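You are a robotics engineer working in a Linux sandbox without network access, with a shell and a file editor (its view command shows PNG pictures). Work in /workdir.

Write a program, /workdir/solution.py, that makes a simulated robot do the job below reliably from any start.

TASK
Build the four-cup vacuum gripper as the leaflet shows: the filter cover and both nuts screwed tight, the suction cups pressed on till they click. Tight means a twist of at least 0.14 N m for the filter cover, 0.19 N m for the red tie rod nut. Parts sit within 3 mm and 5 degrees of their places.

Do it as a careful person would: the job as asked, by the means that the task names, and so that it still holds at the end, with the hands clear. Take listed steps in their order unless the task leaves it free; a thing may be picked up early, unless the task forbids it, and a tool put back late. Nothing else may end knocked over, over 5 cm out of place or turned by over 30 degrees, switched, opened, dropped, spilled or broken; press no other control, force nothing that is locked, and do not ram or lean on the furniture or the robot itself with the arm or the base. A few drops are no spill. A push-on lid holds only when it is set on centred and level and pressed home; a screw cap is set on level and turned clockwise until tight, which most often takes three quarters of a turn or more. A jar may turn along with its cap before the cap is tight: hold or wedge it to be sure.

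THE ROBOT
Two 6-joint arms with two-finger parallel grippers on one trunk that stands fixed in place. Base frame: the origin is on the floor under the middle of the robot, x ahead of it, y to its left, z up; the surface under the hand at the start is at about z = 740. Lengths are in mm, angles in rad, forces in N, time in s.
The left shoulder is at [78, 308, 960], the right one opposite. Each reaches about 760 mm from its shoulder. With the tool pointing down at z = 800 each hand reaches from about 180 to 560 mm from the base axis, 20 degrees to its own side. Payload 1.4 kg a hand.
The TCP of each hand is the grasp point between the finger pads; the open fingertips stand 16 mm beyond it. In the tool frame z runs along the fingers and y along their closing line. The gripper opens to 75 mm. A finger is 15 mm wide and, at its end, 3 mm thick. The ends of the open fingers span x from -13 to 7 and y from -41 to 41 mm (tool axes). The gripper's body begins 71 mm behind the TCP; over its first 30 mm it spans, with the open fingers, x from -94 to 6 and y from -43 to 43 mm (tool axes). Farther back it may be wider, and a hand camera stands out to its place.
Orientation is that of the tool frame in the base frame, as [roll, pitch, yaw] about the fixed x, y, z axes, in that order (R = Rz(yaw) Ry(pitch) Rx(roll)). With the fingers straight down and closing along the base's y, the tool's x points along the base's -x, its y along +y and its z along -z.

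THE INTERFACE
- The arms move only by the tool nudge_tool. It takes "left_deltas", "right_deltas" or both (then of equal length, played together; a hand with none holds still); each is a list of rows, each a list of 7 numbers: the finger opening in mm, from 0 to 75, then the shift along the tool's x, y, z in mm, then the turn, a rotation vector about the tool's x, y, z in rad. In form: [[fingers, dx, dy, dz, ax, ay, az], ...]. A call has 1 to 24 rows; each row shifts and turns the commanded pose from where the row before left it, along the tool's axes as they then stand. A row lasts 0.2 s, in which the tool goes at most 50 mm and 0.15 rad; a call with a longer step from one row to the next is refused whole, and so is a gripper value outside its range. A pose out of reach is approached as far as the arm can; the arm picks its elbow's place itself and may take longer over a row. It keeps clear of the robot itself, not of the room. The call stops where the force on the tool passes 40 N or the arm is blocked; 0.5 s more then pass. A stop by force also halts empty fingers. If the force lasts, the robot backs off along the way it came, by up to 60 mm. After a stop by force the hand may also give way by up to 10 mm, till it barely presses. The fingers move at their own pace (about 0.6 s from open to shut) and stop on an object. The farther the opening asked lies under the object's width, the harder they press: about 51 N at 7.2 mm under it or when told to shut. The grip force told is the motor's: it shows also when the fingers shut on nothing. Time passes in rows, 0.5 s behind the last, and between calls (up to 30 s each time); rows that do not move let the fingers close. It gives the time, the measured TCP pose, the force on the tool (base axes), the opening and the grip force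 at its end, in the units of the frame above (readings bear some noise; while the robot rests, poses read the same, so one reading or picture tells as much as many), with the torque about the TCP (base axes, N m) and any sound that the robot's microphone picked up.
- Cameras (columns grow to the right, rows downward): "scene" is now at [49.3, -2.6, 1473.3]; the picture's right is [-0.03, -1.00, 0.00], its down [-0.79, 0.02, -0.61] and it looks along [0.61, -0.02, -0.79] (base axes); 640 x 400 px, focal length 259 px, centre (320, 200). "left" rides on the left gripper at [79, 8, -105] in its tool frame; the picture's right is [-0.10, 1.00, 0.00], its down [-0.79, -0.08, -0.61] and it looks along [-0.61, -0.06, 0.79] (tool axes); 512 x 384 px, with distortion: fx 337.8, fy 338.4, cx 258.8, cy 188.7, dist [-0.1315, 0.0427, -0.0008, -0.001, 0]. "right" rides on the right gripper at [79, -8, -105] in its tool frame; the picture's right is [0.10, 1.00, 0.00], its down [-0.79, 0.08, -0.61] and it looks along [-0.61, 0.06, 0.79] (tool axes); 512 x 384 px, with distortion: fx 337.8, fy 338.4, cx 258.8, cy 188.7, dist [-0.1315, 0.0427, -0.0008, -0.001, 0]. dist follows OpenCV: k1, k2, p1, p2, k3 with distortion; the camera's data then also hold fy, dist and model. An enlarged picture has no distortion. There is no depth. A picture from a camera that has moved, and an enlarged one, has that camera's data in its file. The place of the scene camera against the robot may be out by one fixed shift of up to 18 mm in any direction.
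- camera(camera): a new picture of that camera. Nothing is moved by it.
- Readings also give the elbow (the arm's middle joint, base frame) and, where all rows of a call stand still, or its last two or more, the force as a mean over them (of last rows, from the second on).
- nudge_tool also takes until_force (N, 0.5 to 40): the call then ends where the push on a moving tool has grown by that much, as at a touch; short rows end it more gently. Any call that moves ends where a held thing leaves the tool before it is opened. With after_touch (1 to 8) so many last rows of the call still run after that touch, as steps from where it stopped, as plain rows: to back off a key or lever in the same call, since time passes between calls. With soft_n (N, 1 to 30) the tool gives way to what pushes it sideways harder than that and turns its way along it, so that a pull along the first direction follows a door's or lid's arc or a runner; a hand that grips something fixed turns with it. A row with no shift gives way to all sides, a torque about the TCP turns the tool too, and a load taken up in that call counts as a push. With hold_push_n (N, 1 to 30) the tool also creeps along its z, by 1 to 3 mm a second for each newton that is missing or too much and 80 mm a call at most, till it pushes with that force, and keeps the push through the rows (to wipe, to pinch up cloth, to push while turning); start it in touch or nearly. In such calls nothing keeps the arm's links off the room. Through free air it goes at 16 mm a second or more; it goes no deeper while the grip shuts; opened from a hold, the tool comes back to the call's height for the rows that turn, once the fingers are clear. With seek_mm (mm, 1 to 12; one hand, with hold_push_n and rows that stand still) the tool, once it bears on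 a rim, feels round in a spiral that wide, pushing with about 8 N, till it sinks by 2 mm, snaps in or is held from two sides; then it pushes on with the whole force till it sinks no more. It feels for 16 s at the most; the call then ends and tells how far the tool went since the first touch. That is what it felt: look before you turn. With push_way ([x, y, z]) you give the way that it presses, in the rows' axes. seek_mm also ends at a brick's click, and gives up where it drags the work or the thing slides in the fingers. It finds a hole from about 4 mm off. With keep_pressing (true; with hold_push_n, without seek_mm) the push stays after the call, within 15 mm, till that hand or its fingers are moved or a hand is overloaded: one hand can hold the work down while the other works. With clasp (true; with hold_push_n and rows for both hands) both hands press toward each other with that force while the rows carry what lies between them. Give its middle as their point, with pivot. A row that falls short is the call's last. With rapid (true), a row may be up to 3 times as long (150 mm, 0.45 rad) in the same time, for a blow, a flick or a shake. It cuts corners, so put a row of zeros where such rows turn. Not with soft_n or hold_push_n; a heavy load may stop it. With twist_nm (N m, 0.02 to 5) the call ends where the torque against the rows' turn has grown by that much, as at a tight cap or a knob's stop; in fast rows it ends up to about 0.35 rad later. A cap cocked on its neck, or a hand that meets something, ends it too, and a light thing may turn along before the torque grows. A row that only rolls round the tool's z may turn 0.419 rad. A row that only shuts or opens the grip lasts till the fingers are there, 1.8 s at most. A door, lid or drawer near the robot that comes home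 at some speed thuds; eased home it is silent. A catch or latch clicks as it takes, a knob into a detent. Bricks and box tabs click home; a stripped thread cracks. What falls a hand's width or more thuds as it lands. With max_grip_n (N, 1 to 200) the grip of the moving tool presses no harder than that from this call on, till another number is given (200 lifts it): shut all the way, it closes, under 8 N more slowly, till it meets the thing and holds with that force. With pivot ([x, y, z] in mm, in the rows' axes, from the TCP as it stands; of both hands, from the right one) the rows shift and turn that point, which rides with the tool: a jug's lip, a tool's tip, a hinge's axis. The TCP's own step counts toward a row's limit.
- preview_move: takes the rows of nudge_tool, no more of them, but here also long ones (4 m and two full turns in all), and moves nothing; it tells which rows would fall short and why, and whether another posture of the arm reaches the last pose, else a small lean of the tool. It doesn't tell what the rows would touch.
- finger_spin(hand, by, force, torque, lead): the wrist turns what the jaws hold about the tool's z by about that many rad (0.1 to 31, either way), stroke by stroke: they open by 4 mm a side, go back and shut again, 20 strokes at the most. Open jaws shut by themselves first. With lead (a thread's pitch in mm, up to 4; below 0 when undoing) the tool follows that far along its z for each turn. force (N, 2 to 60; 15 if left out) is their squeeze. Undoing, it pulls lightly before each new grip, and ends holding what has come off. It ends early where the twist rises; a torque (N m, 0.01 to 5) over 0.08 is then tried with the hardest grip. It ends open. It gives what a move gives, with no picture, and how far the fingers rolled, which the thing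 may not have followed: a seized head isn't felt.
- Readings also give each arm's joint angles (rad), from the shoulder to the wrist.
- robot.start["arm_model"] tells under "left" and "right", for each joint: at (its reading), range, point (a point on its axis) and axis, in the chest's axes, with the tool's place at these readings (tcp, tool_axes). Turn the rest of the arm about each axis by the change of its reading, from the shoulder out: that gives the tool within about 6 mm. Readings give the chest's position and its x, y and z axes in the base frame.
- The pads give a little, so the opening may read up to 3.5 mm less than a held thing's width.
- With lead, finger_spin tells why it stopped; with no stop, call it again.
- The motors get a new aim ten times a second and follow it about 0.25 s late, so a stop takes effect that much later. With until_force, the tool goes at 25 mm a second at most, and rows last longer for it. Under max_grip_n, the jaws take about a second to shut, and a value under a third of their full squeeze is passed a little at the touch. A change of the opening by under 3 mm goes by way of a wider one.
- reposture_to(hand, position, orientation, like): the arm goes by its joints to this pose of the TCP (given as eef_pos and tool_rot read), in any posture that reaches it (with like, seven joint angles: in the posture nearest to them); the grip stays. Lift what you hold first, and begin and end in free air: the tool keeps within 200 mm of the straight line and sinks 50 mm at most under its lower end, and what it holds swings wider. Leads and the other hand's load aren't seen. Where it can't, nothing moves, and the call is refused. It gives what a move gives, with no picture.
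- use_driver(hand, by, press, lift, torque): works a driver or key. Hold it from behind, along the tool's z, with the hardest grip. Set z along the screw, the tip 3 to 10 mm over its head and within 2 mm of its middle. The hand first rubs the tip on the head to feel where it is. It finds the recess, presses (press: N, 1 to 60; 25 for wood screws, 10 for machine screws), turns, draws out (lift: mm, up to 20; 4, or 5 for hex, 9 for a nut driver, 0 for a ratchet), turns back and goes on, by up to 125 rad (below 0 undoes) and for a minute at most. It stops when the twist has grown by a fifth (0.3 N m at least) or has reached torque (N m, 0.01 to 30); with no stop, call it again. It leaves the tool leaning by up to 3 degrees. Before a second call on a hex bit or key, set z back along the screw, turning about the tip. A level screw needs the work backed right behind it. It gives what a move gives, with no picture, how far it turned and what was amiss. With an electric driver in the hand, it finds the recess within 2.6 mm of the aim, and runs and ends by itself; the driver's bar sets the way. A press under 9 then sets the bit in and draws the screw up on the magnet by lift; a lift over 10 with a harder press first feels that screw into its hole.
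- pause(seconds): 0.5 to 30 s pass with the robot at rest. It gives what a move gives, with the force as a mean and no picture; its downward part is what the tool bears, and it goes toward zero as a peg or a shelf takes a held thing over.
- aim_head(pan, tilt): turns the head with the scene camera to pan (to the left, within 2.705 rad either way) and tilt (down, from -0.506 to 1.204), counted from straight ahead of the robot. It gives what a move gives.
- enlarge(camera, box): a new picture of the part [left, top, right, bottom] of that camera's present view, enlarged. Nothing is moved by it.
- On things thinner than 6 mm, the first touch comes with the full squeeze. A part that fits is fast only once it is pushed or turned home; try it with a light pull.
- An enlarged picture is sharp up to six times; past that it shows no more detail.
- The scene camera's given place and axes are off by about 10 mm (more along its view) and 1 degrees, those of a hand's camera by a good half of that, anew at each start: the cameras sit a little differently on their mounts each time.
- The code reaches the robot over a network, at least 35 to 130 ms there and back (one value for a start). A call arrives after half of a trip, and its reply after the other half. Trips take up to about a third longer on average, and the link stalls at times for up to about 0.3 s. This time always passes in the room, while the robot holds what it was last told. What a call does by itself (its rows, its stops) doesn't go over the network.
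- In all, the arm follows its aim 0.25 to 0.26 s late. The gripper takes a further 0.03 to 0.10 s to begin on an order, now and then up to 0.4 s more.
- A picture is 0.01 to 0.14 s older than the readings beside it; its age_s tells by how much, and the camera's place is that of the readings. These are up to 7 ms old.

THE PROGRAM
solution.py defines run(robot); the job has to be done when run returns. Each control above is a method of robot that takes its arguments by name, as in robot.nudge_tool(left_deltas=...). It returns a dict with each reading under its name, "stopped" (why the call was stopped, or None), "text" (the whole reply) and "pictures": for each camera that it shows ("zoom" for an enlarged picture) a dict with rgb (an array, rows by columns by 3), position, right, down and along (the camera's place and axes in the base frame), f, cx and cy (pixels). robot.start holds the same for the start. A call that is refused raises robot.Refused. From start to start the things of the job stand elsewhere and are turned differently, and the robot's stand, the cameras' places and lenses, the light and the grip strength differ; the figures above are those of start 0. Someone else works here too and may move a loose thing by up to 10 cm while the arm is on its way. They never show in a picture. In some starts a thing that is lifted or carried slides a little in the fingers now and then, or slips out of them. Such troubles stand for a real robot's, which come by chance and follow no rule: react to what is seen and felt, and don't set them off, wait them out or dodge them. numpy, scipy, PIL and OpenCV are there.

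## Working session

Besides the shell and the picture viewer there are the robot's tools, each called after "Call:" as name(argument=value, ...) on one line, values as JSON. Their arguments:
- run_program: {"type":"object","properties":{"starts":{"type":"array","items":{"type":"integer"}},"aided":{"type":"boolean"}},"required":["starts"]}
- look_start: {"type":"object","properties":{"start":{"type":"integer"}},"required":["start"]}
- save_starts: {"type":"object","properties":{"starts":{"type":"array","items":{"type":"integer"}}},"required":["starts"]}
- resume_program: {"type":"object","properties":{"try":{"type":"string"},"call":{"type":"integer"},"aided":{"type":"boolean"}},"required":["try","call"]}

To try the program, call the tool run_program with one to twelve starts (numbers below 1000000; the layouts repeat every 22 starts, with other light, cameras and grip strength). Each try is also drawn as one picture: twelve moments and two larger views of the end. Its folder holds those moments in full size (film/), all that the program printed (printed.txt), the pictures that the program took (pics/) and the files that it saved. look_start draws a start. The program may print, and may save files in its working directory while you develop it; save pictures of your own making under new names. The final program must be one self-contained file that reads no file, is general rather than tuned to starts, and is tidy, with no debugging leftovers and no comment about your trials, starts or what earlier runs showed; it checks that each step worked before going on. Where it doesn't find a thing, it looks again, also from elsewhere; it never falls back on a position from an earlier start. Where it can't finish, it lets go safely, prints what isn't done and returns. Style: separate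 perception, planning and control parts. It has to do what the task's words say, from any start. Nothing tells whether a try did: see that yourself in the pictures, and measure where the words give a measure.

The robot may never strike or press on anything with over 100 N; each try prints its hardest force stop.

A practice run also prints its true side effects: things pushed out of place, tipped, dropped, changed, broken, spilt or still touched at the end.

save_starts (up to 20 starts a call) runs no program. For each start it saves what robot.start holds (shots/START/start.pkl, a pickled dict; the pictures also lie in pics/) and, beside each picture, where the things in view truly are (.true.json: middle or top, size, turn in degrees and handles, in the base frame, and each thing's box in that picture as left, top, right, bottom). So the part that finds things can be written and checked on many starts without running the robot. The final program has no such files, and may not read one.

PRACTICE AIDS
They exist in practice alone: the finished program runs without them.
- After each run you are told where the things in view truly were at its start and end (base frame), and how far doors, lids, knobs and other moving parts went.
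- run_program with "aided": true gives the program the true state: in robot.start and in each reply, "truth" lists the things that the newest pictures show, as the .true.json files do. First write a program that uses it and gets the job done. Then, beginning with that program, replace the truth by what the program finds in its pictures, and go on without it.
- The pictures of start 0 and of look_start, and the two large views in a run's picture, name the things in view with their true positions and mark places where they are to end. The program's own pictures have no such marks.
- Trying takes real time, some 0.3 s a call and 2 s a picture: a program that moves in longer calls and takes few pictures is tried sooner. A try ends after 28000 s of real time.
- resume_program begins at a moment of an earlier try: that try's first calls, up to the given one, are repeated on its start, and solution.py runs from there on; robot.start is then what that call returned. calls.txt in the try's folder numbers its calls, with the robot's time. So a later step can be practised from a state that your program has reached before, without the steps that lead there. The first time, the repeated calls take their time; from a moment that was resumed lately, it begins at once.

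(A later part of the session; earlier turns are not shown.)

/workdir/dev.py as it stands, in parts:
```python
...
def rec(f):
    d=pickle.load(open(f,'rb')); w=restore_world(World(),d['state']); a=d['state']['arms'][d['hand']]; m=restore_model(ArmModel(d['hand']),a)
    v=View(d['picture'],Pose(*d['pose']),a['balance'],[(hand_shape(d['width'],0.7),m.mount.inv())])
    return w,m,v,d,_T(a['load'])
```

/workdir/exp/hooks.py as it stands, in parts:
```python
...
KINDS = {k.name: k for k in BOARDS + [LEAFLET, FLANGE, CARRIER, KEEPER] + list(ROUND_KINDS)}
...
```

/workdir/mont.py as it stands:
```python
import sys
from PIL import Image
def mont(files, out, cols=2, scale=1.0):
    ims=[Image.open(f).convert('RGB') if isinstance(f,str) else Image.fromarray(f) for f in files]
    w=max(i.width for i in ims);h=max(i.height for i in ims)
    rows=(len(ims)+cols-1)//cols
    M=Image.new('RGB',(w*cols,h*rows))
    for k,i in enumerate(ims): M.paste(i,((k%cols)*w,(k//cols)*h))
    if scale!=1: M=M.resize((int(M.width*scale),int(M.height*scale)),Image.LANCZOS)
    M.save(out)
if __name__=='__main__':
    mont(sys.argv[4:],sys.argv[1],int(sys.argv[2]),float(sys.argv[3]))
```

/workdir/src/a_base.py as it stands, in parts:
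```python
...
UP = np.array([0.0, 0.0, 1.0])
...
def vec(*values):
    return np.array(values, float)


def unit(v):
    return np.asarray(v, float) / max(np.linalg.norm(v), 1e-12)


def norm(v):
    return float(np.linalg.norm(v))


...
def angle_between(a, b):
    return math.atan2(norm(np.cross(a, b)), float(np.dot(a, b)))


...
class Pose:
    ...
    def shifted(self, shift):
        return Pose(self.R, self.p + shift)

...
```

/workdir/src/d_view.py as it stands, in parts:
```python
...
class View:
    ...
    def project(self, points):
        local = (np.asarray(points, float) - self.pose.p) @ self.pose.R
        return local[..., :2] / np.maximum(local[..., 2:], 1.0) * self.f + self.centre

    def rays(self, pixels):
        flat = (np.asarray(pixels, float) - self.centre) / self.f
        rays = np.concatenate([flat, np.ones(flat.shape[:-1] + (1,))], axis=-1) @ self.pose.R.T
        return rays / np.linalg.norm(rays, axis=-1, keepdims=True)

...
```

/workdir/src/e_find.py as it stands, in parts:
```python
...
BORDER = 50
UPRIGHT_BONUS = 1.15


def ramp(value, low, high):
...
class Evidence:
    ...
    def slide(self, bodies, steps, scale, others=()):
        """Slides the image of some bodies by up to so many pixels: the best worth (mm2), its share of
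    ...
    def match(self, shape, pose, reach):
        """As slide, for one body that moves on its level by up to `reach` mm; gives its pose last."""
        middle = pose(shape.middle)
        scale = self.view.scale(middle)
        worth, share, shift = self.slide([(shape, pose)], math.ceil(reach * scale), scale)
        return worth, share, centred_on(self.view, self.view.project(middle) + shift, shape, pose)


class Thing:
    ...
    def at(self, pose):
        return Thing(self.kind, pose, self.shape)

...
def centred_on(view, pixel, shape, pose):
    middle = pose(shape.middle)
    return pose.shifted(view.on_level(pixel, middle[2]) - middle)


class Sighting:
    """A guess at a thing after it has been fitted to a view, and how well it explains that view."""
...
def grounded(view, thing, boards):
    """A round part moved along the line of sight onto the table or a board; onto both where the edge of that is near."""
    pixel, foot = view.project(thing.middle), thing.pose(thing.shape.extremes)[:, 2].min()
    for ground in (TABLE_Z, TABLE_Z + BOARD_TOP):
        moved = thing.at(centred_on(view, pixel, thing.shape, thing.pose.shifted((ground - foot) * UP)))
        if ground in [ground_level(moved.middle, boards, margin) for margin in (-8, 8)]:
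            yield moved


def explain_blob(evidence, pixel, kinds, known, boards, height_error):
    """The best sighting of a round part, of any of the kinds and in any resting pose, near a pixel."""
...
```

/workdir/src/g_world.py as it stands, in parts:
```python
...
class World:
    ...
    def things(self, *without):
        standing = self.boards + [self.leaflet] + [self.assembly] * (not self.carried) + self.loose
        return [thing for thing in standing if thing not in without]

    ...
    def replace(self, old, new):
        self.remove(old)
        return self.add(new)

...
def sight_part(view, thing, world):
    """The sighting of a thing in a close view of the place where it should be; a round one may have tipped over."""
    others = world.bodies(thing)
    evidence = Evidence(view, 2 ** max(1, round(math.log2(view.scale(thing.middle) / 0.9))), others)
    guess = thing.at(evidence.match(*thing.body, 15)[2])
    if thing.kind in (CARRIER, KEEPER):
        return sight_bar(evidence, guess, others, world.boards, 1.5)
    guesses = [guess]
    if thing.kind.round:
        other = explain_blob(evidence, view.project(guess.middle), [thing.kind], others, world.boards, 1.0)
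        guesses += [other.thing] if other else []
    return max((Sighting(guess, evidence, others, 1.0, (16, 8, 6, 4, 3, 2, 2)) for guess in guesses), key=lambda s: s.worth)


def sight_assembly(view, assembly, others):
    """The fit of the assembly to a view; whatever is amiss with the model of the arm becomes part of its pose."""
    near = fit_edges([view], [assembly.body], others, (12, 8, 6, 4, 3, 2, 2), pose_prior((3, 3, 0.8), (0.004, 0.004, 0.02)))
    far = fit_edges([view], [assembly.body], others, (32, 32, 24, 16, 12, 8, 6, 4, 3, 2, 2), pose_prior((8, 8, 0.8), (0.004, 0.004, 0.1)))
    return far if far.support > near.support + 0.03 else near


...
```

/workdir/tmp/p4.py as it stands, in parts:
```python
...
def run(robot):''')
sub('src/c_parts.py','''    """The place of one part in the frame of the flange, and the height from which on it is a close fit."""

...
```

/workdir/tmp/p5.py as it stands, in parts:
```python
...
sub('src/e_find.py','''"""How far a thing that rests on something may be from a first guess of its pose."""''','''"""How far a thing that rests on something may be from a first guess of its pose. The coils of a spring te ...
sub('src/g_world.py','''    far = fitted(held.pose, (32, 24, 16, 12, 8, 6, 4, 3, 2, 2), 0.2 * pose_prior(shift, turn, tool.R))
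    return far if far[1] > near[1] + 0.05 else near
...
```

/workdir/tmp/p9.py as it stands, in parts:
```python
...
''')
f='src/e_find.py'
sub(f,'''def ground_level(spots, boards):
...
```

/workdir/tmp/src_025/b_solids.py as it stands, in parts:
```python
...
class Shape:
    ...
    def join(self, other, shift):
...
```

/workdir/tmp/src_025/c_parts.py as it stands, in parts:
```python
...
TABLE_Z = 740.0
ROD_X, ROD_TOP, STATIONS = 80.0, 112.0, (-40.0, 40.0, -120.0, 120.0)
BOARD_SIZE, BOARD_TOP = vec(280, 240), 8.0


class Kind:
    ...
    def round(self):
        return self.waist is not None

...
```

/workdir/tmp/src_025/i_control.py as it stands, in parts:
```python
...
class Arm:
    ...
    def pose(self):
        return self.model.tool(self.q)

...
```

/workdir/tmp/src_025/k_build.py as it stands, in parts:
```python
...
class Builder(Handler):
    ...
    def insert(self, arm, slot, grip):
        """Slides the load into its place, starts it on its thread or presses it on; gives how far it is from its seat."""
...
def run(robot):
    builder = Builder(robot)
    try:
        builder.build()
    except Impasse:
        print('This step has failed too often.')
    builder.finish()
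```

View /workdir/tmp/a.png

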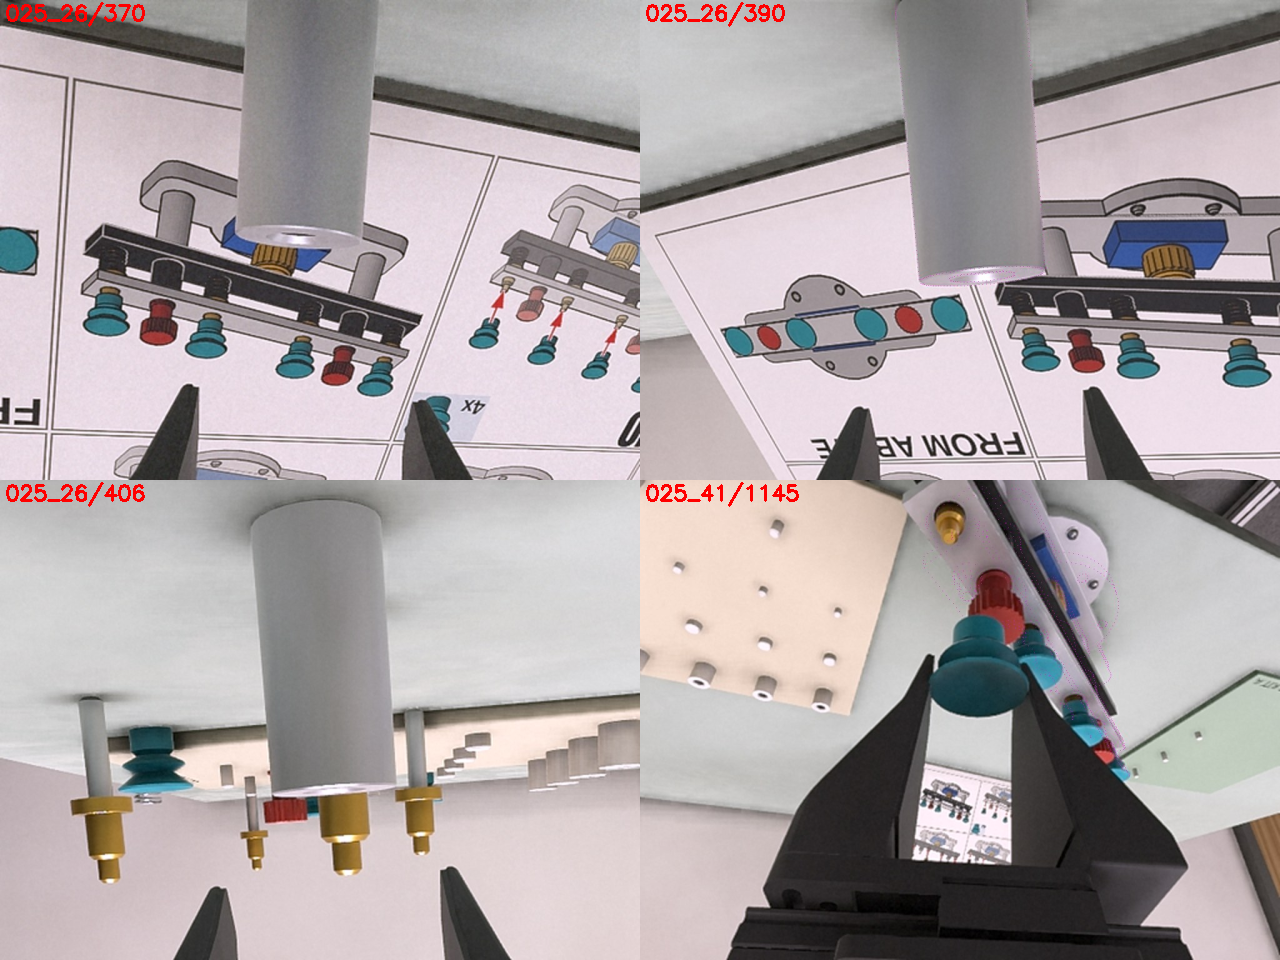

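```bash
cd /workdir && cat > tmp/e1.py <<'EOF'
import sys; sys.path.insert(0,'/workdir')
from tmp.ed import *
sub('src/e_find.py','''        """As slide, for one body that moves on its level by up to `reach` mm; gives its pose last."""
        middle = pose(shape.middle)
        scale = self.view.scale(middle)
        worth, share, shift = self.slide([(shape, pose)], math.ceil(reach * scale), scale)
        return worth, share, centred_on(self.view, self.view.project(middle) + shift, shape, pose)
''','''        """As slide, for one body that moves on its level by up to `reach` mm; gives its pose last. Seen
        from nearly that level, it moves only sideways."""
        view, middle = self.view, pose(shape.middle)
        worth, share, shift = self.slide([(shape, pose)], math.ceil(reach * view.scale(middle)), view.scale(middle))
        pixel, sight = view.project(middle) + shift, middle - view.pose.p
        if unit(sight)[2] > -GRAZING:
            return worth, share, pose.shifted((norm(sight) * view.rays(pixel) - sight) * (1, 1, 0))
        return worth, share, centred_on(view, pixel, shape, pose)
''')
sub('src/e_find.py','UPRIGHT_BONUS = 1.15\n','UPRIGHT_BONUS = 1.15\nGRAZING = 0.35\n')
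cut('src/g_world.py','    guesses = [guess]\n','def sight_assembly','''    guesses = [guess]
    if thing.kind.round and unit(guess.middle - view.pose.p)[2] < -GRAZING:
        other = explain_blob(evidence, view.project(guess.middle), [thing.kind], others, world.boards, 1.0)
        guesses = [moved for each in guesses + ([other.thing] if other else []) for moved in grounded(view, each, world.boards)]
    return max((Sighting(guess, evidence, others, 1.0, (16, 8, 6, 4, 3, 2, 2)) for guess in guesses + [thing]), key=lambda s: s.worth)


''')
EOF
./py tmp/e1.py; cat > tmp/resight.py <<'EOF'
import sys; sys.path.insert(0,'/workdir')
from dev import *
import re
def arr(s): return np.array(s.split(),float)
part,parts=int(sys.argv[1]),int(sys.argv[2]); i=0
for f in sorted(sum([glob.glob(f'/workdir/runs/{r}*/v*_sight.pkl') for r in sys.argv[3:]],[])):
    i+=1
    if i%parts!=part: continue
    c=int(f.split('/v')[-1][:4]); run=f.split('/')[-2]
    line=[l for l in open(os.path.dirname(f)+'/log.txt') if l.startswith(f'[{c} ') and '] sight' in l]
    if not line: continue
    m=re.match(r'\[.*?\] sight (\D+?) (-?\d\.\d+) (-?[\d.]+) \[(.*?)\] \[(.*?)\] ?(?:TRUE\[(.*?)\])?',line[0]); kind=KINDS[m.group(1)]
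    w,mod,v,d,load=rec(f)
    c3=[t for t in w.things() if t.kind is kind]
    thing=min(c3,key=lambda t:angle_between(t.middle-v.pose.p,v.rays(v.size/2)))
    t0=time.time(); s=sight_part(v,thing,w); dp=s.thing.pose.p-thing.pose.p; old=arr(m.group(4))
    if norm(dp-old)>1.0 or s.fit.support<0.5: print(run,c,kind.name,'old',m.group(2),m.group(3),old,'new',round(s.fit.support,2),round(float(s.share),2),dp,'lying' if s.thing.lying else '','TRUE',m.group(6),'elev',round(-unit(thing.middle-v.pose.p)[2],2),'%.1fs'%(time.time()-t0),flush=True)
EOF
(./py tmp/resight.py 0 2 025 022 > tmp/l0.txt 2>&1 & ./py tmp/resight.py 1 2 025 022 > tmp/l1.txt 2>&1; wait); cat tmp/l0.txt tmp/l1.txt | sort -V | cut -c1-200
```

```text
022_start0 399 spring old 0.63 0.34 [ 0.36 -0.2   1.05] new 0.61 0.32 [ 0.81 -0.12  0.02]  TRUE 11.7  5.1 -1.  elev 0.88 0.2s
022_start0 506 spring old 0.52 0.63 [ 0.26  2.66 -0.  ] new 0.54 0.69 [ 0.79  5.6  -0.95]  TRUE 10.   3.1  0.  elev 0.4 0.2s
022_start0 509 spring old 0.61 0.41 [-0.52 -1.44  0.11] new 0.61 0.42 [-0.06 -1.35 -0.93]  TRUE 10.5  4.6 -0.1 elev 0.9 0.5s
022_start3 96 spring old 0.68 0.61 [1.01 0.32 0.15] new 0.67 0.61 [ 1.54  0.19 -0.96]  TRUE 17.5  5.7 -0.1 elev 0.89 0.1s
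022_start3 411 spacer old 0.47 0.52 [0.23 0.19 0.59] new 0.47 0.52 [0.23 0.18 0.59] lying TRUE 17.7  5.4 -3.2 elev 0.87 0.2s
022_start3 428 spacer old 0.49 0.63 [-0.31  1.19 -0.22] new 0.49 0.63 [-0.31  1.19 -0.21] lying TRUE 18.4  3.7 -0.9 elev 0.93 0.1s
022_start3 445 spacer old 0.46 0.52 [ 0.47 -0.6   0.01] new 0.47 0.52 [ 0.4  -0.44 -0.34] lying TRUE 17.2  6.3 -3.2 elev 0.87 0.2s
022_start3 479 spacer old 0.49 0.52 [ 0.3  -0.14  0.14] new 0.49 0.52 [ 0.3  -0.14  0.14] lying TRUE 17.9  5.6 -3.2 elev 0.86 0.2s
022_start3 524 spacer old 0.48 0.52 [ 0.41 -0.32  0.08] new 0.48 0.52 [ 0.41 -0.32  0.08] lying TRUE 18.   5.4 -3.4 elev 0.85 0.2s
022_start3 556 spacer old 0.48 0.6 [ 0.08 -0.52  2.11] new 0.48 0.6 [ 0.08 -0.52  2.11] lying TRUE 17.8  6.1 -2.6 elev 0.91 0.2s
022_start3 558 spacer old 0.48 0.54 [ 0.27 -0.72  0.57] new 0.48 0.54 [ 0.28 -0.72  0.58] lying TRUE 17.5  6.8 -3.1 elev 0.87 0.2s
022_start3 592 spacer old 0.47 0.53 [ 0.69 -0.88  0.  ] new 0.46 0.54 [ 0.61 -0.72 -0.35] lying TRUE 17.7  6.6 -3.1 elev 0.87 0.2s
022_start3 626 spacer old 0.49 0.53 [-0.46  0.7  -0.49] new 0.49 0.53 [-0.53  0.82 -0.76] lying TRUE 18.2  5.4 -3.1 elev 0.86 0.2s
022_start3 643 spacer old 0.49 0.62 [-0.62  0.23 -0.52] new 0.49 0.62 [-0.62  0.23 -0.52] lying TRUE 19.4  3.4 -0.9 elev 0.92 0.1s
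022_start3 658 spacer old 0.47 0.61 [ 0.59 -1.1   2.16] new 0.47 0.61 [ 0.59 -1.1   2.15] lying TRUE 17.9  4.7 -2.4 elev 0.91 0.2s
022_start3 660 spacer old 0.49 0.53 [ 0.9  -1.24  0.45] new 0.49 0.53 [ 0.9  -1.24  0.45] lying TRUE 17.   5.9 -3.  elev 0.86 0.2s
022_start3 705 spacer old 0.46 0.52 [ 0.4  -0.1  -0.09] new 0.47 0.52 [ 0.41 -0.11 -0.07] lying TRUE 17.8  5.3 -3.2 elev 0.85 0.2s
022_start3 758 spacer old 0.5 0.62 [-0.48  1.07 -1.03] new 0.5 0.63 [-0.48  1.13 -1.21] lying TRUE 19.5  4.  -1.  elev 0.93 0.1s
022_start3 773 spacer old 0.5 0.57 [ 0.41 -1.33  3.4 ] new 0.49 0.58 [ 0.41 -1.33  3.4 ] lying TRUE 17.3  5.8 -3.4 elev 0.91 0.2s
022_start3 775 spacer old 0.47 0.53 [-0.41  0.67 -0.67] new 0.47 0.53 [-0.45  0.75 -0.87] lying TRUE 17.8  5.2 -3.1 elev 0.87 0.2s
022_start3 807 spacer old 0.45 0.61 [ 0.27 -0.43  1.88] new 0.53 0.59 [ 0.63 -1.21  2.61] lying TRUE 18.3  5.3 -2.3 elev 0.9 0.2s
022_start3 809 spacer old 0.47 0.52 [ 0.39 -0.98  1.14] new 0.47 0.52 [ 0.39 -0.98  1.14] lying TRUE 17.9  6.2 -3.3 elev 0.87 0.2s
022_start5 328 carrier bar old 0.08 -0.56 [-18.72  16.96  -0.04] new 0.08 -0.56 [-18.72  16.96  -0.04]  TRUE -23.4 -81.7   0.1 elev 0.81 0.6s
022_start5 395 spring old 0.68 0.54 [ 0.77 -1.26  0.5 ] new 0.66 0.55 [ 1.1  -1.89 -0.97]  TRUE -18.4  -8.5  -0.5 elev 0.88 0.2s
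022_start5 418 spring old 0.67 0.55 [-1.33  0.84 -0.35] new 0.67 0.54 [-0.51  0.89 -0.97]  TRUE -19.1 -11.2   0.3 elev 0.62 0.1s
022_start5 515 spring old 0.59 0.68 [-0.29  1.02 -0.74] new 0.68 0.67 [ 0.96 -0.69 -0.03]  TRUE -14.6 -12.6   0.7 elev 0.57 0.1s
022_start5 604 plunger old 0.0 0.0 [569.53 688.94   0.02] new 0.0 0.0 [569.53 688.94   0.02]  TRUE -630.7 -328.3   -0.2 elev 0.62 0.2s
022_start5 718 plunger old 0.75 0.59 [-0.98 -1.01 -1.24] new 0.75 0.54 [-0.88 -1.42  0.16] lying TRUE -14.9 -11.9   1.4 elev 0.97 0.2s
022_start6 92 plunger old 0.0 0.0 [-411.31  400.93    0.  ] new 0.0 0.0 [-411.31  400.93    0.  ]  TRUE  430.4 -429.7  -20.2 elev 0.97 0.2s
022_start6 416 spring old 0.58 0.48 [-0.33 -0.96 -0.05] new 0.58 0.48 [ 0.18 -0.97 -0.99]  TRUE 0.1 7.3 0.1 elev 0.91 0.2s
022_start6 457 spring old 0.59 0.29 [2.34 0.38 0.88] new 0.6 0.26 [ 1.76  0.56 -0.  ]  TRUE -8.7  4.5 -0.9 elev 0.88 0.2s
022_start6 473 spring old 0.47 0.5 [-1.39  0.44 -0.05] new 0.53 0.51 [-0.23  0.41  0.02]  TRUE -1.5  6.9  0.1 elev 0.88 0.4s
022_start6 502 spring old 0.59 0.47 [ 3.66 -0.48  0.07] new 0.56 0.49 [ 4.85 -0.38 -0.97]  TRUE -11.3   3.9  -0.1 elev 0.71 0.1s
022_start6 533 spring old 0.38 0.4 [ 0.32 -2.06  0.88] new 0.36 0.39 [ 0.37 -1.75  1.61] lying TRUE -8.4  8.4  0.5 elev 0.9 0.2s
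022_start6 549 spring old 0.47 0.39 [-1.34 -2.4  -2.49] new 0.38 0.39 [-1.69 -3.1  -0.36] lying TRUE -8.4  8.8  2.6 elev 0.92 0.1s
022_start6 551 spring old 0.6 0.35 [-2.13 -0.57 -1.87] new 0.55 0.37 [-1.97 -1.32  2.2 ] lying TRUE -6.4  9.6  3.9 elev 0.99 0.1s
022_start6 571 spring old 0.51 0.54 [-2.04 -1.6   0.35] new 0.51 0.53 [-1.63 -1.46 -0.75]  TRUE -2.5  5.6 -0.1 elev 0.91 0.2s
022_start6 932 nut old 0.0 0.0 [-335.88  937.37   -8.03] new 0.0 0.0 [-335.88  937.37   -8.03]  TRUE  400.9 -966.4    7.5 elev 0.91 0.3s
022_start7 385 spring old 0.56 0.44 [-0.5  -0.01  1.06] new 0.55 0.44 [ 0.03 -0.06  0.03]  TRUE 18.  -9.1 -1.1 elev 0.9 0.2s
022_start7 418 spring old 0.63 0.5 [-0.18  1.02  0.82] new 0.6 0.52 [ 0.6   1.66 -0.99]  TRUE 18.2 -9.6 -0.8 elev 0.84 0.2s
022_start7 440 spring old 0.63 0.39 [1.37 1.16 0.17] new 0.62 0.39 [ 2.25  1.   -0.97]  TRUE 16.3 -8.8 -0.2 elev 0.75 0.2s
022_start7 458 spring old 0.6 0.44 [-0.73  0.49  0.15] new 0.6 0.45 [0.3  0.78 0.  ]  TRUE 17.9 -9.5 -0.  elev 0.9 0.1s
022_start7 532 plunger old 0.79 0.66 [-0.02 -1.1   1.1 ] new 0.76 0.65 [ 0.76 -1.02  6.09]  TRUE 17.8 -8.1 -1.3 elev 0.96 0.2s
022_start10 431 spring old 0.67 0.62 [ 0.43 -2.57  0.61] new 0.61 0.64 [ 1.26 -1.7  -1.13]  TRUE -10.5  17.7  -0.8 elev 0.88 0.3s
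022_start10 464 spring old 0.43 0.27 [ 0.18  1.05 -0.69] new 0.44 0.27 [ 0.22  1.06 -1.  ]  TRUE -10.5  17.2   0.7 elev 0.92 0.2s
022_start11 335 spring old 0.61 0.46 [0.07 0.81 0.23] new 0.6 0.47 [ 1.28  1.29 -0.97]  TRUE -4.8  7.6 -0.2 elev 0.76 0.2s
022_start11 367 spring old 0.65 0.47 [1.17 0.16 0.46] new 0.65 0.49 [ 1.18  0.87 -1.  ]  TRUE -5.6  6.7 -0.5 elev 0.86 0.2s
022_start11 432 spring old 0.54 0.44 [ 5.03 -0.6   0.25] new 0.5 0.44 [ 6.43 -1.75 -0.98]  TRUE -9.7  8.3 -0.2 elev 0.58 0.1s
022_start11 450 spring old 0.58 0.61 [ 0.56 -2.13  0.79] new 0.63 0.57 [-0.31 -1.59 -0.  ]  TRUE -4.6  5.7  0.6 elev 0.91 0.2s
022_start11 598 plunger old 0.72 0.61 [ 1.68 -1.79 -0.86] new 0.73 0.62 [ 1.07 -1.13 -1.9 ] lying TRUE -5.5  6.4  0.7 elev 0.98 0.2s
022_start12 338 spring old 0.56 0.42 [0.58 1.49 0.81] new 0.52 0.43 [-0.08  0.89 -0.97]  TRUE  2.6 11.6 -0.8 elev 0.9 0.3s
022_start12 384 spring old 0.57 0.48 [ 0.56 -0.74  0.1 ] new 0.62 0.46 [-0.49 -0.66  0.  ]  TRUE  1.8 14.9 -0.1 elev 0.8 0.2s
022_start12 402 spring old 0.6 0.48 [0.15 0.86 0.72] new 0.6 0.48 [-0.4   0.41 -1.29]  TRUE  3.3 11.7 -1.  elev 0.9 0.3s
022_start12 547 plunger old 0.0 0.0 [1381.95 2182.2     0.  ] new 0.0 0.0 [1381.95 2182.2     0.  ]  TRUE -1462.1 -2024.7    52.8 elev 0.75 0.4s
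022_start18 92 filter cover old 0.0 0.0 [ 272.34 -949.85    0.  ] new 0.0 0.0 [ 272.34 -949.85    0.  ]  TRUE -233.   894.2    4.2 elev 0.95 0.2s
022_start19 216 filter element old 0.0 0.0 [ 78.57 285.    -0.08] new 0.0 0.0 [ 78.57 285.    -0.08]  TRUE  -33.3 -297.5    0.  elev 0.9 0.3s
022_start19 490 spring old 0.57 0.53 [ 1.65 -0.31  0.1 ] new 0.56 0.51 [ 2.38 -0.4  -0.98]  TRUE -14.  -19.4  -0.1 elev 0.74 0.1s
022_start19 514 spring old 0.64 0.47 [ 0.07  0.13 -0.24] new 0.63 0.47 [ 0.87  0.08 -0.96]  TRUE  -1.7 -21.3   0.2 elev 0.63 0.1s
022_start19 574 spring old 0.62 0.54 [ 0.08 -2.67 -3.71] new 0.52 0.51 [ 0.08 -0.59  0.08] lying TRUE  -7.1 -13.4   3.9 elev 0.83 0.7s
022_start19 590 spring old 0.4 0.3 [ 0.9  -4.37  1.3 ] new 0.38 0.32 [ 1.33 -3.84  0.25] lying TRUE  -6.9 -16.9  -1.  elev 0.82 0.3s
022_start19 608 spring old 0.52 0.47 [ 0.19 -0.79 -0.58] new 0.48 0.44 [-0.04 -1.84 -0.05]  TRUE None elev 0.28 0.1s
022_start19 610 spring old 0.61 0.25 [0.33 0.9  1.03] new 0.59 0.27 [0.7  0.58 0.04]  TRUE None elev 0.89 0.1s
025_start22 375 spring old 0.64 0.56 [-0.02  0.26  0.01] new 0.64 0.57 [ 0.46  0.25 -0.98]  TRUE -3.4 26.1 -0.  elev 0.9 0.2s
025_start22 429 spring old 0.64 0.53 [ 0.3  -0.34 -0.02] new 0.68 0.55 [-0.14 -0.75 -1.01]  TRUE -1.5 26.1  0.  elev 0.91 0.2s
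025_start22 468 spring old 0.53 0.37 [ 0.85 -0.48  0.01] new 0.6 0.33 [-0.17 -0.5   0.01]  TRUE -2.3 26.7 -0.  elev 0.88 0.1s
025_start22 471 spring old 0.59 0.45 [-1.8   0.05 -0.01] new 0.6 0.47 [-1.28  0.25 -0.99]  TRUE -0.5 26.7  0.  elev 0.9 0.1s
025_start22 515 spring old 0.58 0.38 [-0.8   0.55 -0.02] new 0.6 0.36 [ 0.87  0.87 -0.97]  TRUE  0.7 30.2  0.  elev 0.5 0.1s
025_start22 534 spring old 0.67 0.49 [1.3  1.55 0.01] new 0.65 0.49 [ 1.83  1.85 -0.95]  TRUE -3.6 26.5 -0.  elev 0.9 0.2s
025_start23 357 spring old 0.57 0.27 [ 0.44  0.38 -0.01] new 0.59 0.25 [ 0.94  0.47 -1.  ]  TRUE   5.8 -12.1   0.  elev 0.85 0.1s
025_start23 385 spring old 0.58 0.52 [-0.74  0.01 -0.  ] new 0.6 0.51 [-0.52  0.05 -1.02]  TRUE   4.8 -14.    0.  elev 0.83 0.1s
025_start23 400 spring old 0.7 0.46 [-0.91  0.34  0.01] new 0.7 0.46 [-0.27 -0.33 -1.  ]  TRUE   5.6 -14.8  -0.  elev 0.81 0.1s
025_start23 462 spring old 0.56 0.58 [ 0.52 -2.74  0.01] new 0.68 0.54 [-0.05 -1.47  0.04]  TRUE   4.6 -10.8  -0.  elev 0.85 0.1s
025_start23 501 spring old 0.55 0.61 [ 0.32  2.14 -0.01] new 0.64 0.57 [0.47 0.06 0.  ]  TRUE   5.6 -17.2   0.  elev 0.41 0.2s
025_start23 504 spring old 0.66 0.53 [-1.05 -3.67  0.01] new 0.66 0.54 [-0.84 -4.12 -0.97]  TRUE   6.7 -13.6  -0.  elev 0.87 0.2s
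025_start24 434 spring old 0.57 0.41 [-0.17  1.14 -0.03] new 0.59 0.42 [ 0.79  1.23 -1.  ]  TRUE -5.5  2.4  0.  elev 0.75 0.2s
025_start24 459 spring old 0.53 0.5 [ 1.41  1.27 -0.04] new 0.57 0.52 [ 2.76  1.42 -0.98]  TRUE -7.8  2.2  0.  elev 0.5 0.1s
025_start24 474 spring old 0.53 0.56 [1.05 2.1  0.01] new 0.54 0.6 [ 2.11  4.45 -0.96]  TRUE -7.5  1.  -0.  elev 0.42 0.2s
025_start24 478 spring old 0.53 0.52 [-1.36 -0.5   0.  ] new 0.53 0.5 [-0.89 -0.22 -0.99]  TRUE -6.1  1.5 -0.  elev 0.89 0.2s
025_start24 505 spring old 0.55 0.23 [-0.96 -5.16  0.35] new 0.66 0.31 [0.34 0.81 0.25] lying TRUE -4.   3.3  0.4 elev 1.0 0.1s
025_start25 304 nut old 0.48 0.85 [1.09 3.77 0.43] new 0.48 0.85 [1.09 3.78 0.43]  TRUE -15.8 -24.4  -0.9 elev 0.9 0.1s
025_start25 319 nut old 0.46 0.85 [ 2.36 -0.32  0.44] new 0.47 0.85 [ 2.33 -0.36  0.55]  TRUE -16.2 -27.5  -0.9 elev 0.87 0.2s
025_start25 338 flange old 0.35 0.5 [  2.55 -12.48   0.35] new 0.35 0.5 [  2.55 -12.48   0.35]  TRUE -16.6 -11.7  -0.3 elev 0.38 0.7s
025_start25 467 filter element old 0.84 0.55 [ 0.57  2.54 -0.34] new 0.83 0.56 [ 1.06  2.83 -1.36]  TRUE -15.5 -26.2  -2.7 elev 0.88 0.2s
025_start25 510 filter element old 0.0 0.0 [-8895.55 -5085.41  -706.94] new 0.05 -0.04 [ 4.04  8.71 -0.03] lying TRUE 8774.2 4649.   710.5 elev 0.28 0.1s
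025_start25 541 filter element old 0.0 0.0 [-16048.67   1027.27  -1053.06] new 0.32 -0.04 [8.1  1.15 0.02]  TRUE 15939.  -1153.5  1073.1 elev 0.3 0.1s
025_start26 140 spring old 0.48 0.37 [ 1.31 -0.05  0.01] new 0.55 0.4 [ 0.31  0.07 -1.02]  TRUE -10.   10.3  -0.  elev 0.87 0.1s
025_start26 162 filter element old 0.0 0.0 [2034.44  967.43   -8.  ] new 0.0 0.0 [2034.44  967.43   -8.  ]  TRUE -2117.2  -971.7     8.  elev 0.89 0.1s
025_start26 370 spacer old 0.0 0.0 [  8683.52 -25008.14  -2749.98] new 0.6 0.09 [-0.55 -1.47  0.54]  TRUE -8692.8 25020.3  2750.  elev 0.29 0.1s
025_start26 406 spacer old 0.0 0.0 [-34159.01   -891.56 -23706.69] new 0.77 0.25 [ 0.35 -0.23  0.9 ]  TRUE 34080.8  1014.5 23718.7 elev 0.22 0.2s
025_start26 472 spring old 0.51 0.37 [-0.32 -0.07 -0.  ] new 0.51 0.37 [ 0.16 -0.08 -0.99]  TRUE -9.7 10.4 -0.  elev 0.88 0.1s
025_start26 548 spring old 0.6 0.4 [ 0.39  1.29 -0.  ] new 0.61 0.4 [ 1.02  1.4  -0.99]  TRUE -8.4 10.9  0.  elev 0.81 0.2s
025_start26 563 spring old 0.62 0.52 [-0.25 -0.2  -0.  ] new 0.69 0.49 [ 0.49  0.15 -0.98]  TRUE -9.5 10.3  0.  elev 0.77 0.4s
025_start26 589 spring old 0.58 0.45 [-3.14  0.7  -0.02] new 0.63 0.47 [-1.28  0.9  -0.99]  TRUE -5.9 12.5  0.  elev 0.48 0.1s
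025_start26 604 spring old 0.67 0.57 [0.87 3.92 0.02] new 0.62 0.58 [ 1.48  5.75 -1.  ]  TRUE -9.   9.8 -0.  elev 0.45 0.2s
025_start26 607 spring old 0.68 0.63 [-1.17  0.1   0.01] new 0.69 0.66 [-0.83 -0.67 -1.02]  TRUE -7.8  9.7 -0.  elev 0.89 0.1s
025_start26 996 nut old 0.71 0.69 [ 0.07 -3.07  2.06] new 0.7 0.7 [ 0.1  -3.13  1.  ] lying TRUE -5.4 11.5 -1.3 elev 1.0 0.2s
025_start30 126 filter element old 0.84 0.43 [ 0.3  -4.58  0.8 ] new 0.57 0.33 [ 0.39 -3.08  0.06]  TRUE  4.4  3.5 -0.8 elev 0.32 0.1s
025_start30 403 spring old 0.0 0.0 [526.95 206.39  -8.  ] new 0.0 0.0 [531.07 207.3   -9.  ]  TRUE -439.2   13.5    0.  elev 0.79 0.2s
025_start30 416 spring old 0.58 0.24 [-0.75 -0.47 -0.  ] new 0.59 0.24 [-0.32 -0.45 -0.98]  TRUE  8.4  4.3 -0.  elev 0.89 0.2s
025_start30 444 spring old 0.52 0.38 [-3.3   1.78 -0.  ] new 0.53 0.38 [-3.44  2.16 -1.  ]  TRUE  4.9 -0.9  0.  elev 0.92 0.1s
025_start30 468 spring old 0.56 0.29 [-1.34  2.97  0.04] new 0.54 0.3 [ 0.31  3.05 -1.06]  TRUE  3.8  0.1 -0.  elev 0.4 0.1s
025_start30 483 spring old 0.56 0.48 [5.7  2.21 0.03] new 0.61 0.34 [-0.84 -0.94  0.06]  TRUE -1.  -2.3 -0.  elev 0.32 0.1s
025_start30 486 spring old 0.65 0.43 [-6.64 -4.85 -0.02] new 0.64 0.43 [-7.09 -4.57 -1.02]  TRUE  5.5  2.6 -0.  elev 0.88 0.2s
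025_start30 542 spring old 0.48 0.38 [-0.09 -1.17 -0.58] new 0.48 0.38 [-0.09 -1.17 -0.58] lying TRUE 8.5 2.  0.7 elev 0.89 0.1s
025_start30 557 spring old 0.48 0.36 [ 2.01 -3.62  0.06] new 0.48 0.36 [ 2.01 -3.62  0.06] lying TRUE 5.  1.7 0.  elev 0.89 0.1s
025_start30 1503 suction cup old 0.31 0.65 [-2.82  4.72 -0.27] new 0.31 0.65 [-2.82  4.72 -0.27]  TRUE None elev 0.59 0.6s
025_start31 388 spring old 0.61 0.52 [0.47 0.54 0.  ] new 0.6 0.53 [ 1.09  0.6  -0.98]  TRUE  0.6  5.1 -0.  elev 0.81 0.1s
025_start31 410 spring old 0.63 0.6 [0.86 0.57 0.02] new 0.63 0.6 [ 1.15  0.65 -0.99]  TRUE  0.7  6.1 -0.  elev 0.86 0.1s
025_start31 432 spring old 0.65 0.56 [ 0.63  1.77 -0.01] new 0.64 0.55 [ 1.5   2.17 -0.99]  TRUE -0.9  4.5  0.  elev 0.67 0.1s
025_start31 447 spring old 0.57 0.58 [ 0.22  0.11 -0.04] new 0.63 0.58 [ 0.37  1.47 -1.01]  TRUE 0.1 3.8 0.  elev 0.6 0.2s
025_start31 451 spring old 0.53 0.37 [-0.14 -1.98 -0.01] new 0.56 0.38 [-0.4  -2.24 -0.97]  TRUE 0.2 5.7 0.1 elev 0.91 0.2s
025_start31 491 spring old 0.6 0.55 [ 2.26  1.72 -0.01] new 0.56 0.58 [ 3.73  3.45 -0.96]  TRUE -1.5  6.4  0.  elev 0.4 0.2s
025_start31 507 spring old 0.42 0.58 [-0.82  0.08 -0.03] new 0.49 0.57 [-1.11 -1.46 -1.04]  TRUE  3.3 10.2  0.  elev 0.36 0.1s
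025_start31 509 spring old 0.5 0.43 [ 1.27  2.43 -0.  ] new 0.51 0.42 [ 1.64  2.43 -0.93]  TRUE 2.1 7.8 0.  elev 0.9 0.1s
025_start31 578 plunger old 0.44 0.53 [1.43 5.42 0.51] new 0.79 0.58 [-7.62  4.7   8.79]  TRUE -9.4  5.2  7.2 elev 0.66 0.2s
025_start31 1570 suction cup old 0.0 0.0 [113.01 357.91   0.  ] new 0.0 0.0 [113.01 357.91   0.  ]  TRUE -115.7 -903.2  105.5 elev 0.91 0.1s
025_start35 404 spring old 0.63 0.56 [-0.05 -0.15 -0.  ] new 0.67 0.58 [ 0.48  0.18 -1.02]  TRUE -0.2  1.3  0.  elev 0.91 0.1s
025_start35 461 spring old 0.52 0.28 [-1.11 -0.82  0.01] new 0.53 0.28 [-0.41 -0.86 -0.99]  TRUE  0.4  2.6 -0.  elev 0.88 0.2s
025_start35 483 spring old 0.59 0.42 [-1.16  0.49  0.  ] new 0.59 0.41 [-0.89  0.94 -0.99]  TRUE  0.3  1.6 -0.  elev 0.85 0.1s
025_start35 525 spring old 0.43 0.43 [-2.47 -1.51  0.01] new 0.47 0.41 [-0.52 -1.21 -0.98]  TRUE  1.6  2.2 -0.  elev 0.54 0.1s
025_start36 410 spring old 0.64 0.49 [ 0.69 -0.33 -0.02] new 0.68 0.5 [ 0.93  0.25 -1.01]  TRUE -14.3  10.8   0.  elev 0.88 0.2s
025_start36 432 spring old 0.6 0.38 [ 1.52  0.44 -0.  ] new 0.64 0.39 [0.22 0.15 0.04]  TRUE -16.2  11.8   0.  elev 0.88 0.1s
025_start36 454 spring old 0.62 0.4 [ 1.29 -0.76  0.02] new 0.59 0.4 [ 2.06 -0.68 -0.98]  TRUE -14.5  11.   -0.  elev 0.89 0.2s
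025_start36 477 spring old 0.53 0.38 [2.96 0.47 0.05] new 0.53 0.4 [ 5.14  0.29 -1.01]  TRUE -17.8   9.7  -0.  elev 0.37 0.1s
025_start36 492 spring old 0.49 0.39 [ 2.82 -1.32 -0.02] new 0.6 0.32 [-0.64 -1.57  0.01]  TRUE -18.   12.8   0.  elev 0.35 0.1s
025_start36 494 spring old 0.63 0.31 [-2.26  0.17  0.02] new 0.62 0.3 [-1.87  0.2  -0.96]  TRUE -15.7  12.6   0.  elev 0.88 0.1s
025_start37 74 suction cup old 0.0 0.0 [1728.   1575.17   -0.  ] new 0.0 0.0 [1728.   1575.17   -0.  ]  TRUE None elev 0.91 0.1s
025_start37 424 spring old 0.48 0.31 [-1.05 -0.05 -0.  ] new 0.49 0.32 [-0.89  0.23 -1.  ]  TRUE -0.3 26.1  0.  elev 0.96 0.2s
025_start37 444 spring old 0.52 0.54 [ 2.92 -3.4   0.  ] new 0.64 0.47 [ 2.54 -3.48 -0.99]  TRUE -4.2 29.3 -0.  elev 0.75 0.1s
025_start37 558 spring old 0.61 0.61 [ 0.96 -0.14 -0.03] new 0.62 0.6 [ 0.41 -0.72 -0.99]  TRUE  0.7 27.5  0.  elev 0.74 0.2s
025_start37 572 spring old 0.59 0.46 [ 0.52  1.53 -0.01] new 0.62 0.47 [ 0.43  1.   -0.88]  TRUE  0.1 25.9  0.  elev 0.9 0.1s
025_start37 595 spring old 0.63 0.5 [-0.87 -0.69 -0.02] new 0.67 0.51 [-1.11 -0.1  -1.02]  TRUE -1.6 26.6  0.  elev 0.91 0.2s
025_start37 617 spring old 0.48 0.52 [ 1.   -0.2  -0.03] new 0.53 0.53 [ 2.69  0.77 -0.99]  TRUE -3.4 25.3  0.  elev 0.39 0.1s
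025_start37 636 spring old 0.57 0.34 [-5.23  5.06  0.02] new 0.56 0.34 [-5.43  4.7  -0.94]  TRUE -0.  24.8  0.  elev 0.91 0.1s
025_start37 740 spring old 0.58 0.5 [-1.55  1.67  0.05] new 0.59 0.49 [-0.05  1.06 -1.07]  TRUE -3.5 28.5 -0.  elev 0.38 0.1s
025_start37 743 spring old 0.58 0.4 [-2.93  3.83  0.03] new 0.46 0.41 [-3.75  2.7  -0.98]  TRUE -0.7 24.7 -0.1 elev 0.91 0.1s
025_start37 856 spring old 0.42 0.27 [1.94 0.4  0.01] new 0.5 0.28 [-0.18  0.38  0.  ]  TRUE  0.3 22.8 -0.  elev 0.9 0.1s
025_start37 869 spring old 0.5 0.34 [-0.54  0.55  0.01] new 0.49 0.35 [-0.14  0.56 -0.98]  TRUE  0.8 22.3 -0.  elev 0.9 0.1s
025_start37 1513 suction cup old 0.81 0.94 [ 0.05  3.25 -2.84] new 0.84 0.95 [ 0.47  3.25 -3.76]  TRUE None elev 0.87 0.2s
025_start38 381 spring old 0.55 0.54 [ 1.07 -3.23 -0.02] new 0.56 0.53 [ 1.31 -3.67 -0.99]  TRUE  9.7 -7.   0.  elev 0.87 0.3s
025_start38 436 spring old 0.73 0.5 [-0.24  0.52 -0.02] new 0.73 0.49 [-0.35  0.98 -1.  ]  TRUE   7.3 -11.1   0.  elev 0.91 0.2s
025_start38 505 spring old 0.63 0.46 [-1.4  -1.15 -0.  ] new 0.64 0.45 [-0.75 -0.74 -1.  ]  TRUE 12.3 -9.4  0.  elev 0.75 0.2s
025_start38 509 spring old 0.54 0.42 [-0.44  0.96  0.01] new 0.57 0.42 [ 0.24  1.04 -0.97]  TRUE  12.8 -10.3  -0.  elev 0.91 0.2s
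025_start38 553 spring old 0.62 0.32 [ 0.68 -0.29 -0.  ] new 0.62 0.33 [ 1.09 -0.26 -0.93]  TRUE  5.9 -7.4  0.  elev 0.91 0.1s
025_start38 599 plunger old 0.43 0.59 [-2.94  4.48  0.72] new 0.8 0.66 [-8.36  3.8   8.57]  TRUE   2.7 -13.1   7.  elev 0.79 0.3s
025_start41 93 spring old 0.55 0.43 [-0.59 -1.13 -0.01] new 0.57 0.44 [-0.13 -1.11 -1.  ]  TRUE -6.1  3.   0.  elev 0.9 0.1s
025_start41 108 spring old 0.56 0.6 [1.03 1.77 0.01] new 0.59 0.56 [-0.05  0.24 -0.  ]  TRUE -9.4  1.  -0.  elev 0.89 0.1s
025_start41 395 spring old 0.58 0.47 [ 0.72 -0.1  -0.  ] new 0.6 0.45 [ 1.1  -0.03 -0.97]  TRUE -10.1   1.1  -0.  elev 0.9 0.2s
025_start41 454 spring old 0.56 0.48 [ 2.69  1.29 -0.03] new 0.56 0.48 [ 2.51  1.58 -1.01]  TRUE -2.1  7.6  0.  elev 0.94 0.1s
025_start41 501 spring old 0.59 0.43 [-1.11  1.61 -0.02] new 0.62 0.42 [-0.58  2.51 -1.01]  TRUE -9.6  0.7  0.  elev 0.62 0.2s
025_start41 592 spring old 0.53 0.22 [-9.67  0.6  -0.02] new 0.34 0.18 [-0.92  0.95 -0.03]  TRUE 1.3 4.8 0.  elev 0.28 0.1s
025_start41 594 spring old 0.6 0.45 [11.67  0.42  0.  ] new 0.6 0.46 [12.22  0.7  -0.95]  TRUE -10.4   4.3   0.  elev 0.9 0.1s
025_start41 1135 suction cup old 0.5 0.77 [11.21  6.21  0.94] new 0.5 0.77 [11.19  6.2   0.97]  TRUE None elev 0.74 0.2s
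```

```bash
cd /workdir && cat > tmp/e1.py <<'EOF'
import sys; sys.path.insert(0,'/workdir')
from tmp.ed import *
sub('src/e_find.py','''    pixel, foot = view.project(thing.middle), thing.pose(thing.shape.extremes)[:, 2].min()
    for ground in (TABLE_Z, TABLE_Z + BOARD_TOP):
        moved = thing.at(centred_on(view, pixel, thing.shape, thing.pose.shifted((ground - foot) * UP)))
''','''    pixel, foot = view.project(thing.middle), thing.pose(thing.shape.extremes)[:, 2].min()
    level = min(GROUNDS, key=lambda ground: abs(ground - foot))
    for ground in GROUNDS:
        moved = thing.at(centred_on(view, pixel, thing.shape, thing.pose.shifted((ground - level) * UP)))
''')
sub('src/c_parts.py','BOARD_SIZE, BOARD_TOP = vec(280, 240), 8.0\n','BOARD_SIZE, BOARD_TOP = vec(280, 240), 8.0\nGROUNDS = (TABLE_Z, TABLE_Z + BOARD_TOP)\n')
cut('src/g_world.py','    guesses = [guess]\n','def sight_assembly','''    guesses, sight = [guess], unit(guess.middle - view.pose.p)
    if sight[2] > -GRAZING:
        guesses = [guess.at(guess.pose.shifted(along * sight * (1, 1, 0))) for along in (0, -3, 3, -6, 6)]
    elif thing.kind.round:
        other = explain_blob(evidence, view.project(guess.middle), [thing.kind], others, world.boards, 1.0)
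        guesses = [moved for each in guesses + ([other.thing] if other else []) for moved in grounded(view, each, world.boards)]
    return max((Sighting(guess, evidence, others, 1.0, (16, 8, 6, 4, 3, 2, 2)) for guess in guesses + [thing]), key=lambda s: s.worth)


''')
sub('tmp/resight.py',"if norm(dp-old)>1.0 or s.fit.support<0.5:","if norm(dp-old)>1.5 or s.fit.support<0.4:")
EOF
./py tmp/e1.py; (./py tmp/resight.py 0 2 025 > tmp/l0.txt 2>&1 & ./py tmp/resight.py 1 2 025 > tmp/l1.txt 2>&1; wait); cat tmp/l0.txt tmp/l1.txt | sort -V | sed -E 's/ +/ /g; s/025_start//' | cut -c1-150
```

```text
23 501 spring old 0.55 0.61 [ 0.32 2.14 -0.01] new 0.64 0.57 [0.47 0.06 0. ] TRUE 5.6 -17.2 0. elev 0.41 0.2s
24 505 spring old 0.55 0.23 [-0.96 -5.16 0.35] new 0.66 0.31 [0.34 0.81 0.25] lying TRUE -4. 3.3 0.4 elev 1.0 0.1s
25 338 flange old 0.35 0.5 [ 2.55 -12.48 0.35] new 0.39 0.56 [ 2.16 -5.84 1.61] TRUE -16.6 -11.7 -0.3 elev 0.38 1.6s
25 510 filter element old 0.0 0.0 [-8895.55 -5085.41 -706.94] new 0.05 -0.04 [7.86 4.12 0.03] lying TRUE 8774.2 4649. 710.5 elev 0.28 0.3s
25 541 filter element old 0.0 0.0 [-16048.67 1027.27 -1053.06] new 0.33 -0.01 [7.92 3.58 0.19] TRUE 15939. -1153.5 1073.1 elev 0.3 0.3s
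26 162 filter element old 0.0 0.0 [2034.44 967.43 -8. ] new 0.0 0.0 [2034.44 967.43 -8. ] TRUE -2117.2 -971.7 8. elev 0.89 0.2s
26 370 spacer old 0.0 0.0 [ 8683.52 -25008.14 -2749.98] new 0.61 0.09 [-0.55 -1.47 0.53] TRUE -8692.8 25020.3 2750. elev 0.29 0.2s
26 406 spacer old 0.0 0.0 [-34159.01 -891.56 -23706.69] new 0.78 0.25 [ 0.35 -0.25 0.89] TRUE 34080.8 1014.5 23718.7 elev 0.22 0.5s
30 403 spring old 0.0 0.0 [526.95 206.39 -8. ] new 0.0 0.0 [526.95 206.39 -8. ] TRUE -439.2 13.5 0. elev 0.79 0.2s
30 1503 suction cup old 0.31 0.65 [-2.82 4.72 -0.27] new 0.31 0.65 [-2.82 4.72 -0.27] TRUE None elev 0.59 0.9s
31 578 plunger old 0.44 0.53 [1.43 5.42 0.51] new 0.79 0.58 [-7.61 4.7 8.79] TRUE -9.4 5.2 7.2 elev 0.66 0.2s
31 1570 suction cup old 0.0 0.0 [113.01 357.91 0. ] new 0.0 0.0 [113.01 357.91 0. ] TRUE -115.7 -903.2 105.5 elev 0.91 0.1s
36 492 spring old 0.49 0.39 [ 2.82 -1.32 -0.02] new 0.6 0.32 [-0.64 -1.57 0.01] TRUE -18. 12.8 0. elev 0.35 0.2s
37 74 suction cup old 0.0 0.0 [1728. 1575.17 -0. ] new 0.0 0.0 [1728. 1575.17 -0. ] TRUE None elev 0.91 0.1s
37 856 spring old 0.42 0.27 [1.94 0.4 0.01] new 0.5 0.28 [-0.18 0.38 0. ] TRUE 0.3 22.8 -0. elev 0.9 0.1s
38 599 plunger old 0.43 0.59 [-2.94 4.48 0.72] new 0.79 0.66 [-8.36 3.8 8.57] TRUE 2.7 -13.1 7. elev 0.79 0.2s
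41 503 spring old 0.56 0.59 [1.14 0.63 0.01] new 0.63 0.53 [-0.51 -0.1 0. ] TRUE -10.7 0.1 0. elev 0.9 0.2s
```

```bash
cd /workdir && sed -i 's/for along in (0, -3, 3, -6, 6)/for along in (0, -4, 4)/' src/g_world.py && grep -h "\] load" runs/025_*/log.txt | wc -l; cat > tmp/lowloads.py <<'EOF'
import sys; sys.path.insert(0,'/workdir')
from dev import *
import re
LIM=dict(plunger=.68,cup=.6,cover=.75,element=.68,bar=.65,flange=.6,nut=.55,spacer=.55,spring=.4)
out=[]
for f in sorted(sum([glob.glob(f'/workdir/runs/{r}*/v*_load.pkl') for r in sys.argv[1:]],[])):
    c=int(f.split('/v')[-1][:4]); run=f.split('/')[-2]
    line=[l for l in open(os.path.dirname(f)+'/log.txt') if l.startswith(f'[{c} ') and '] load' in l][0]
    sup=float(line.split('load ')[1].split()[0])
    if sup>.75: continue
    d=pickle.load(open(f,'rb')); kind=d['state']['arms'][d['hand']]['load'][0]
    if sup<LIM[kind.split()[-1]]: out.append(f"{run.replace('start','')}/{c}:{kind.split()[-1]}:{sup}")
print(' '.join(out))
EOF
./py tmp/lowloads.py 025 024 023 022
```

```text
740
022_0/616:plunger:0.35 022_0/622:plunger:0.38 022_11/543:plunger:0.67 022_12/83:flange:0.59 022_12/682:plunger:0.34 022_3/400:spacer:0.45 022_3/402:spacer:0.51 022_3/434:spacer:0.44 022_3/436:spacer:0.5 022_3/468:spacer:0.47 022_3/470:spacer:0.49 022_3/502:spacer:0.48 022_3/504:spacer:0.49 022_3/547:spacer:0.44 022_3/549:spacer:0.48 022_3/581:spacer:0.45 022_3/583:spacer:0.47 022_3/615:spacer:0.44 022_3/617:spacer:0.5 022_3/649:spacer:0.45 022_3/651:spacer:0.48 022_3/683:spacer:0.46 022_3/685:spacer:0.49 022_3/764:spacer:0.45 022_3/766:spacer:0.45 022_3/798:spacer:0.46 022_3/800:spacer:0.48 022_3/868:spacer:0.46 022_3/870:spacer:0.48 022_6/82:plunger:0.37 022_6/85:plunger:0.37 022_6/539:spring:0.39 022_6/722:plunger:0.67 022_6/790:nut:0.54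 025_22/521:spring:0.38 025_22/524:spring:0.39 025_23/714:nut:0.54 025_23/884:nut:0.52 025_23/1080:cup:0.54 025_25/310:nut:0.5 025_25/531:element:0.07 025_25/534:element:0.44 025_30/1466:cup:0.58 025_30/1493:cup:0.26 025_31/584:plunger:0.37 025_31/589:plunger:0.48 025_31/599:plunger:0.44 025_31/610:plunger:0.42 025_31/621:plunger:0.5 025_31/632:plunger:0.46 025_31/643:plunger:0.46 025_31/656:plunger:0.45 025_31/713:plunger:0.29 025_31/772:plunger:0.63 025_31/878:bar:0.36 025_31/889:bar:0.53 025_31/902:bar:0.45 025_36/575:plunger:0.32 025_36/582:plunger:0.42 025_37/114:spacer:0.52 025_37/151:spacer:0.51 025_37/166:flange:0.59 025_37/342:spacer:0.52 025_37/364:spacer:0.53 025_37/898:plunger:0.61 025_37/922:plunger:0.63 025_37/1086:nut:0.52 025_38/606:plunger:0.35 025_38/611:plunger:0.45 025_38/621:plunger:0.44 025_38/631:plunger:0.45 025_38/641:plunger:0.46 025_38/651:plunger:0.45 025_38/661:plunger:0.44 025_38/673:plunger:0.42
```

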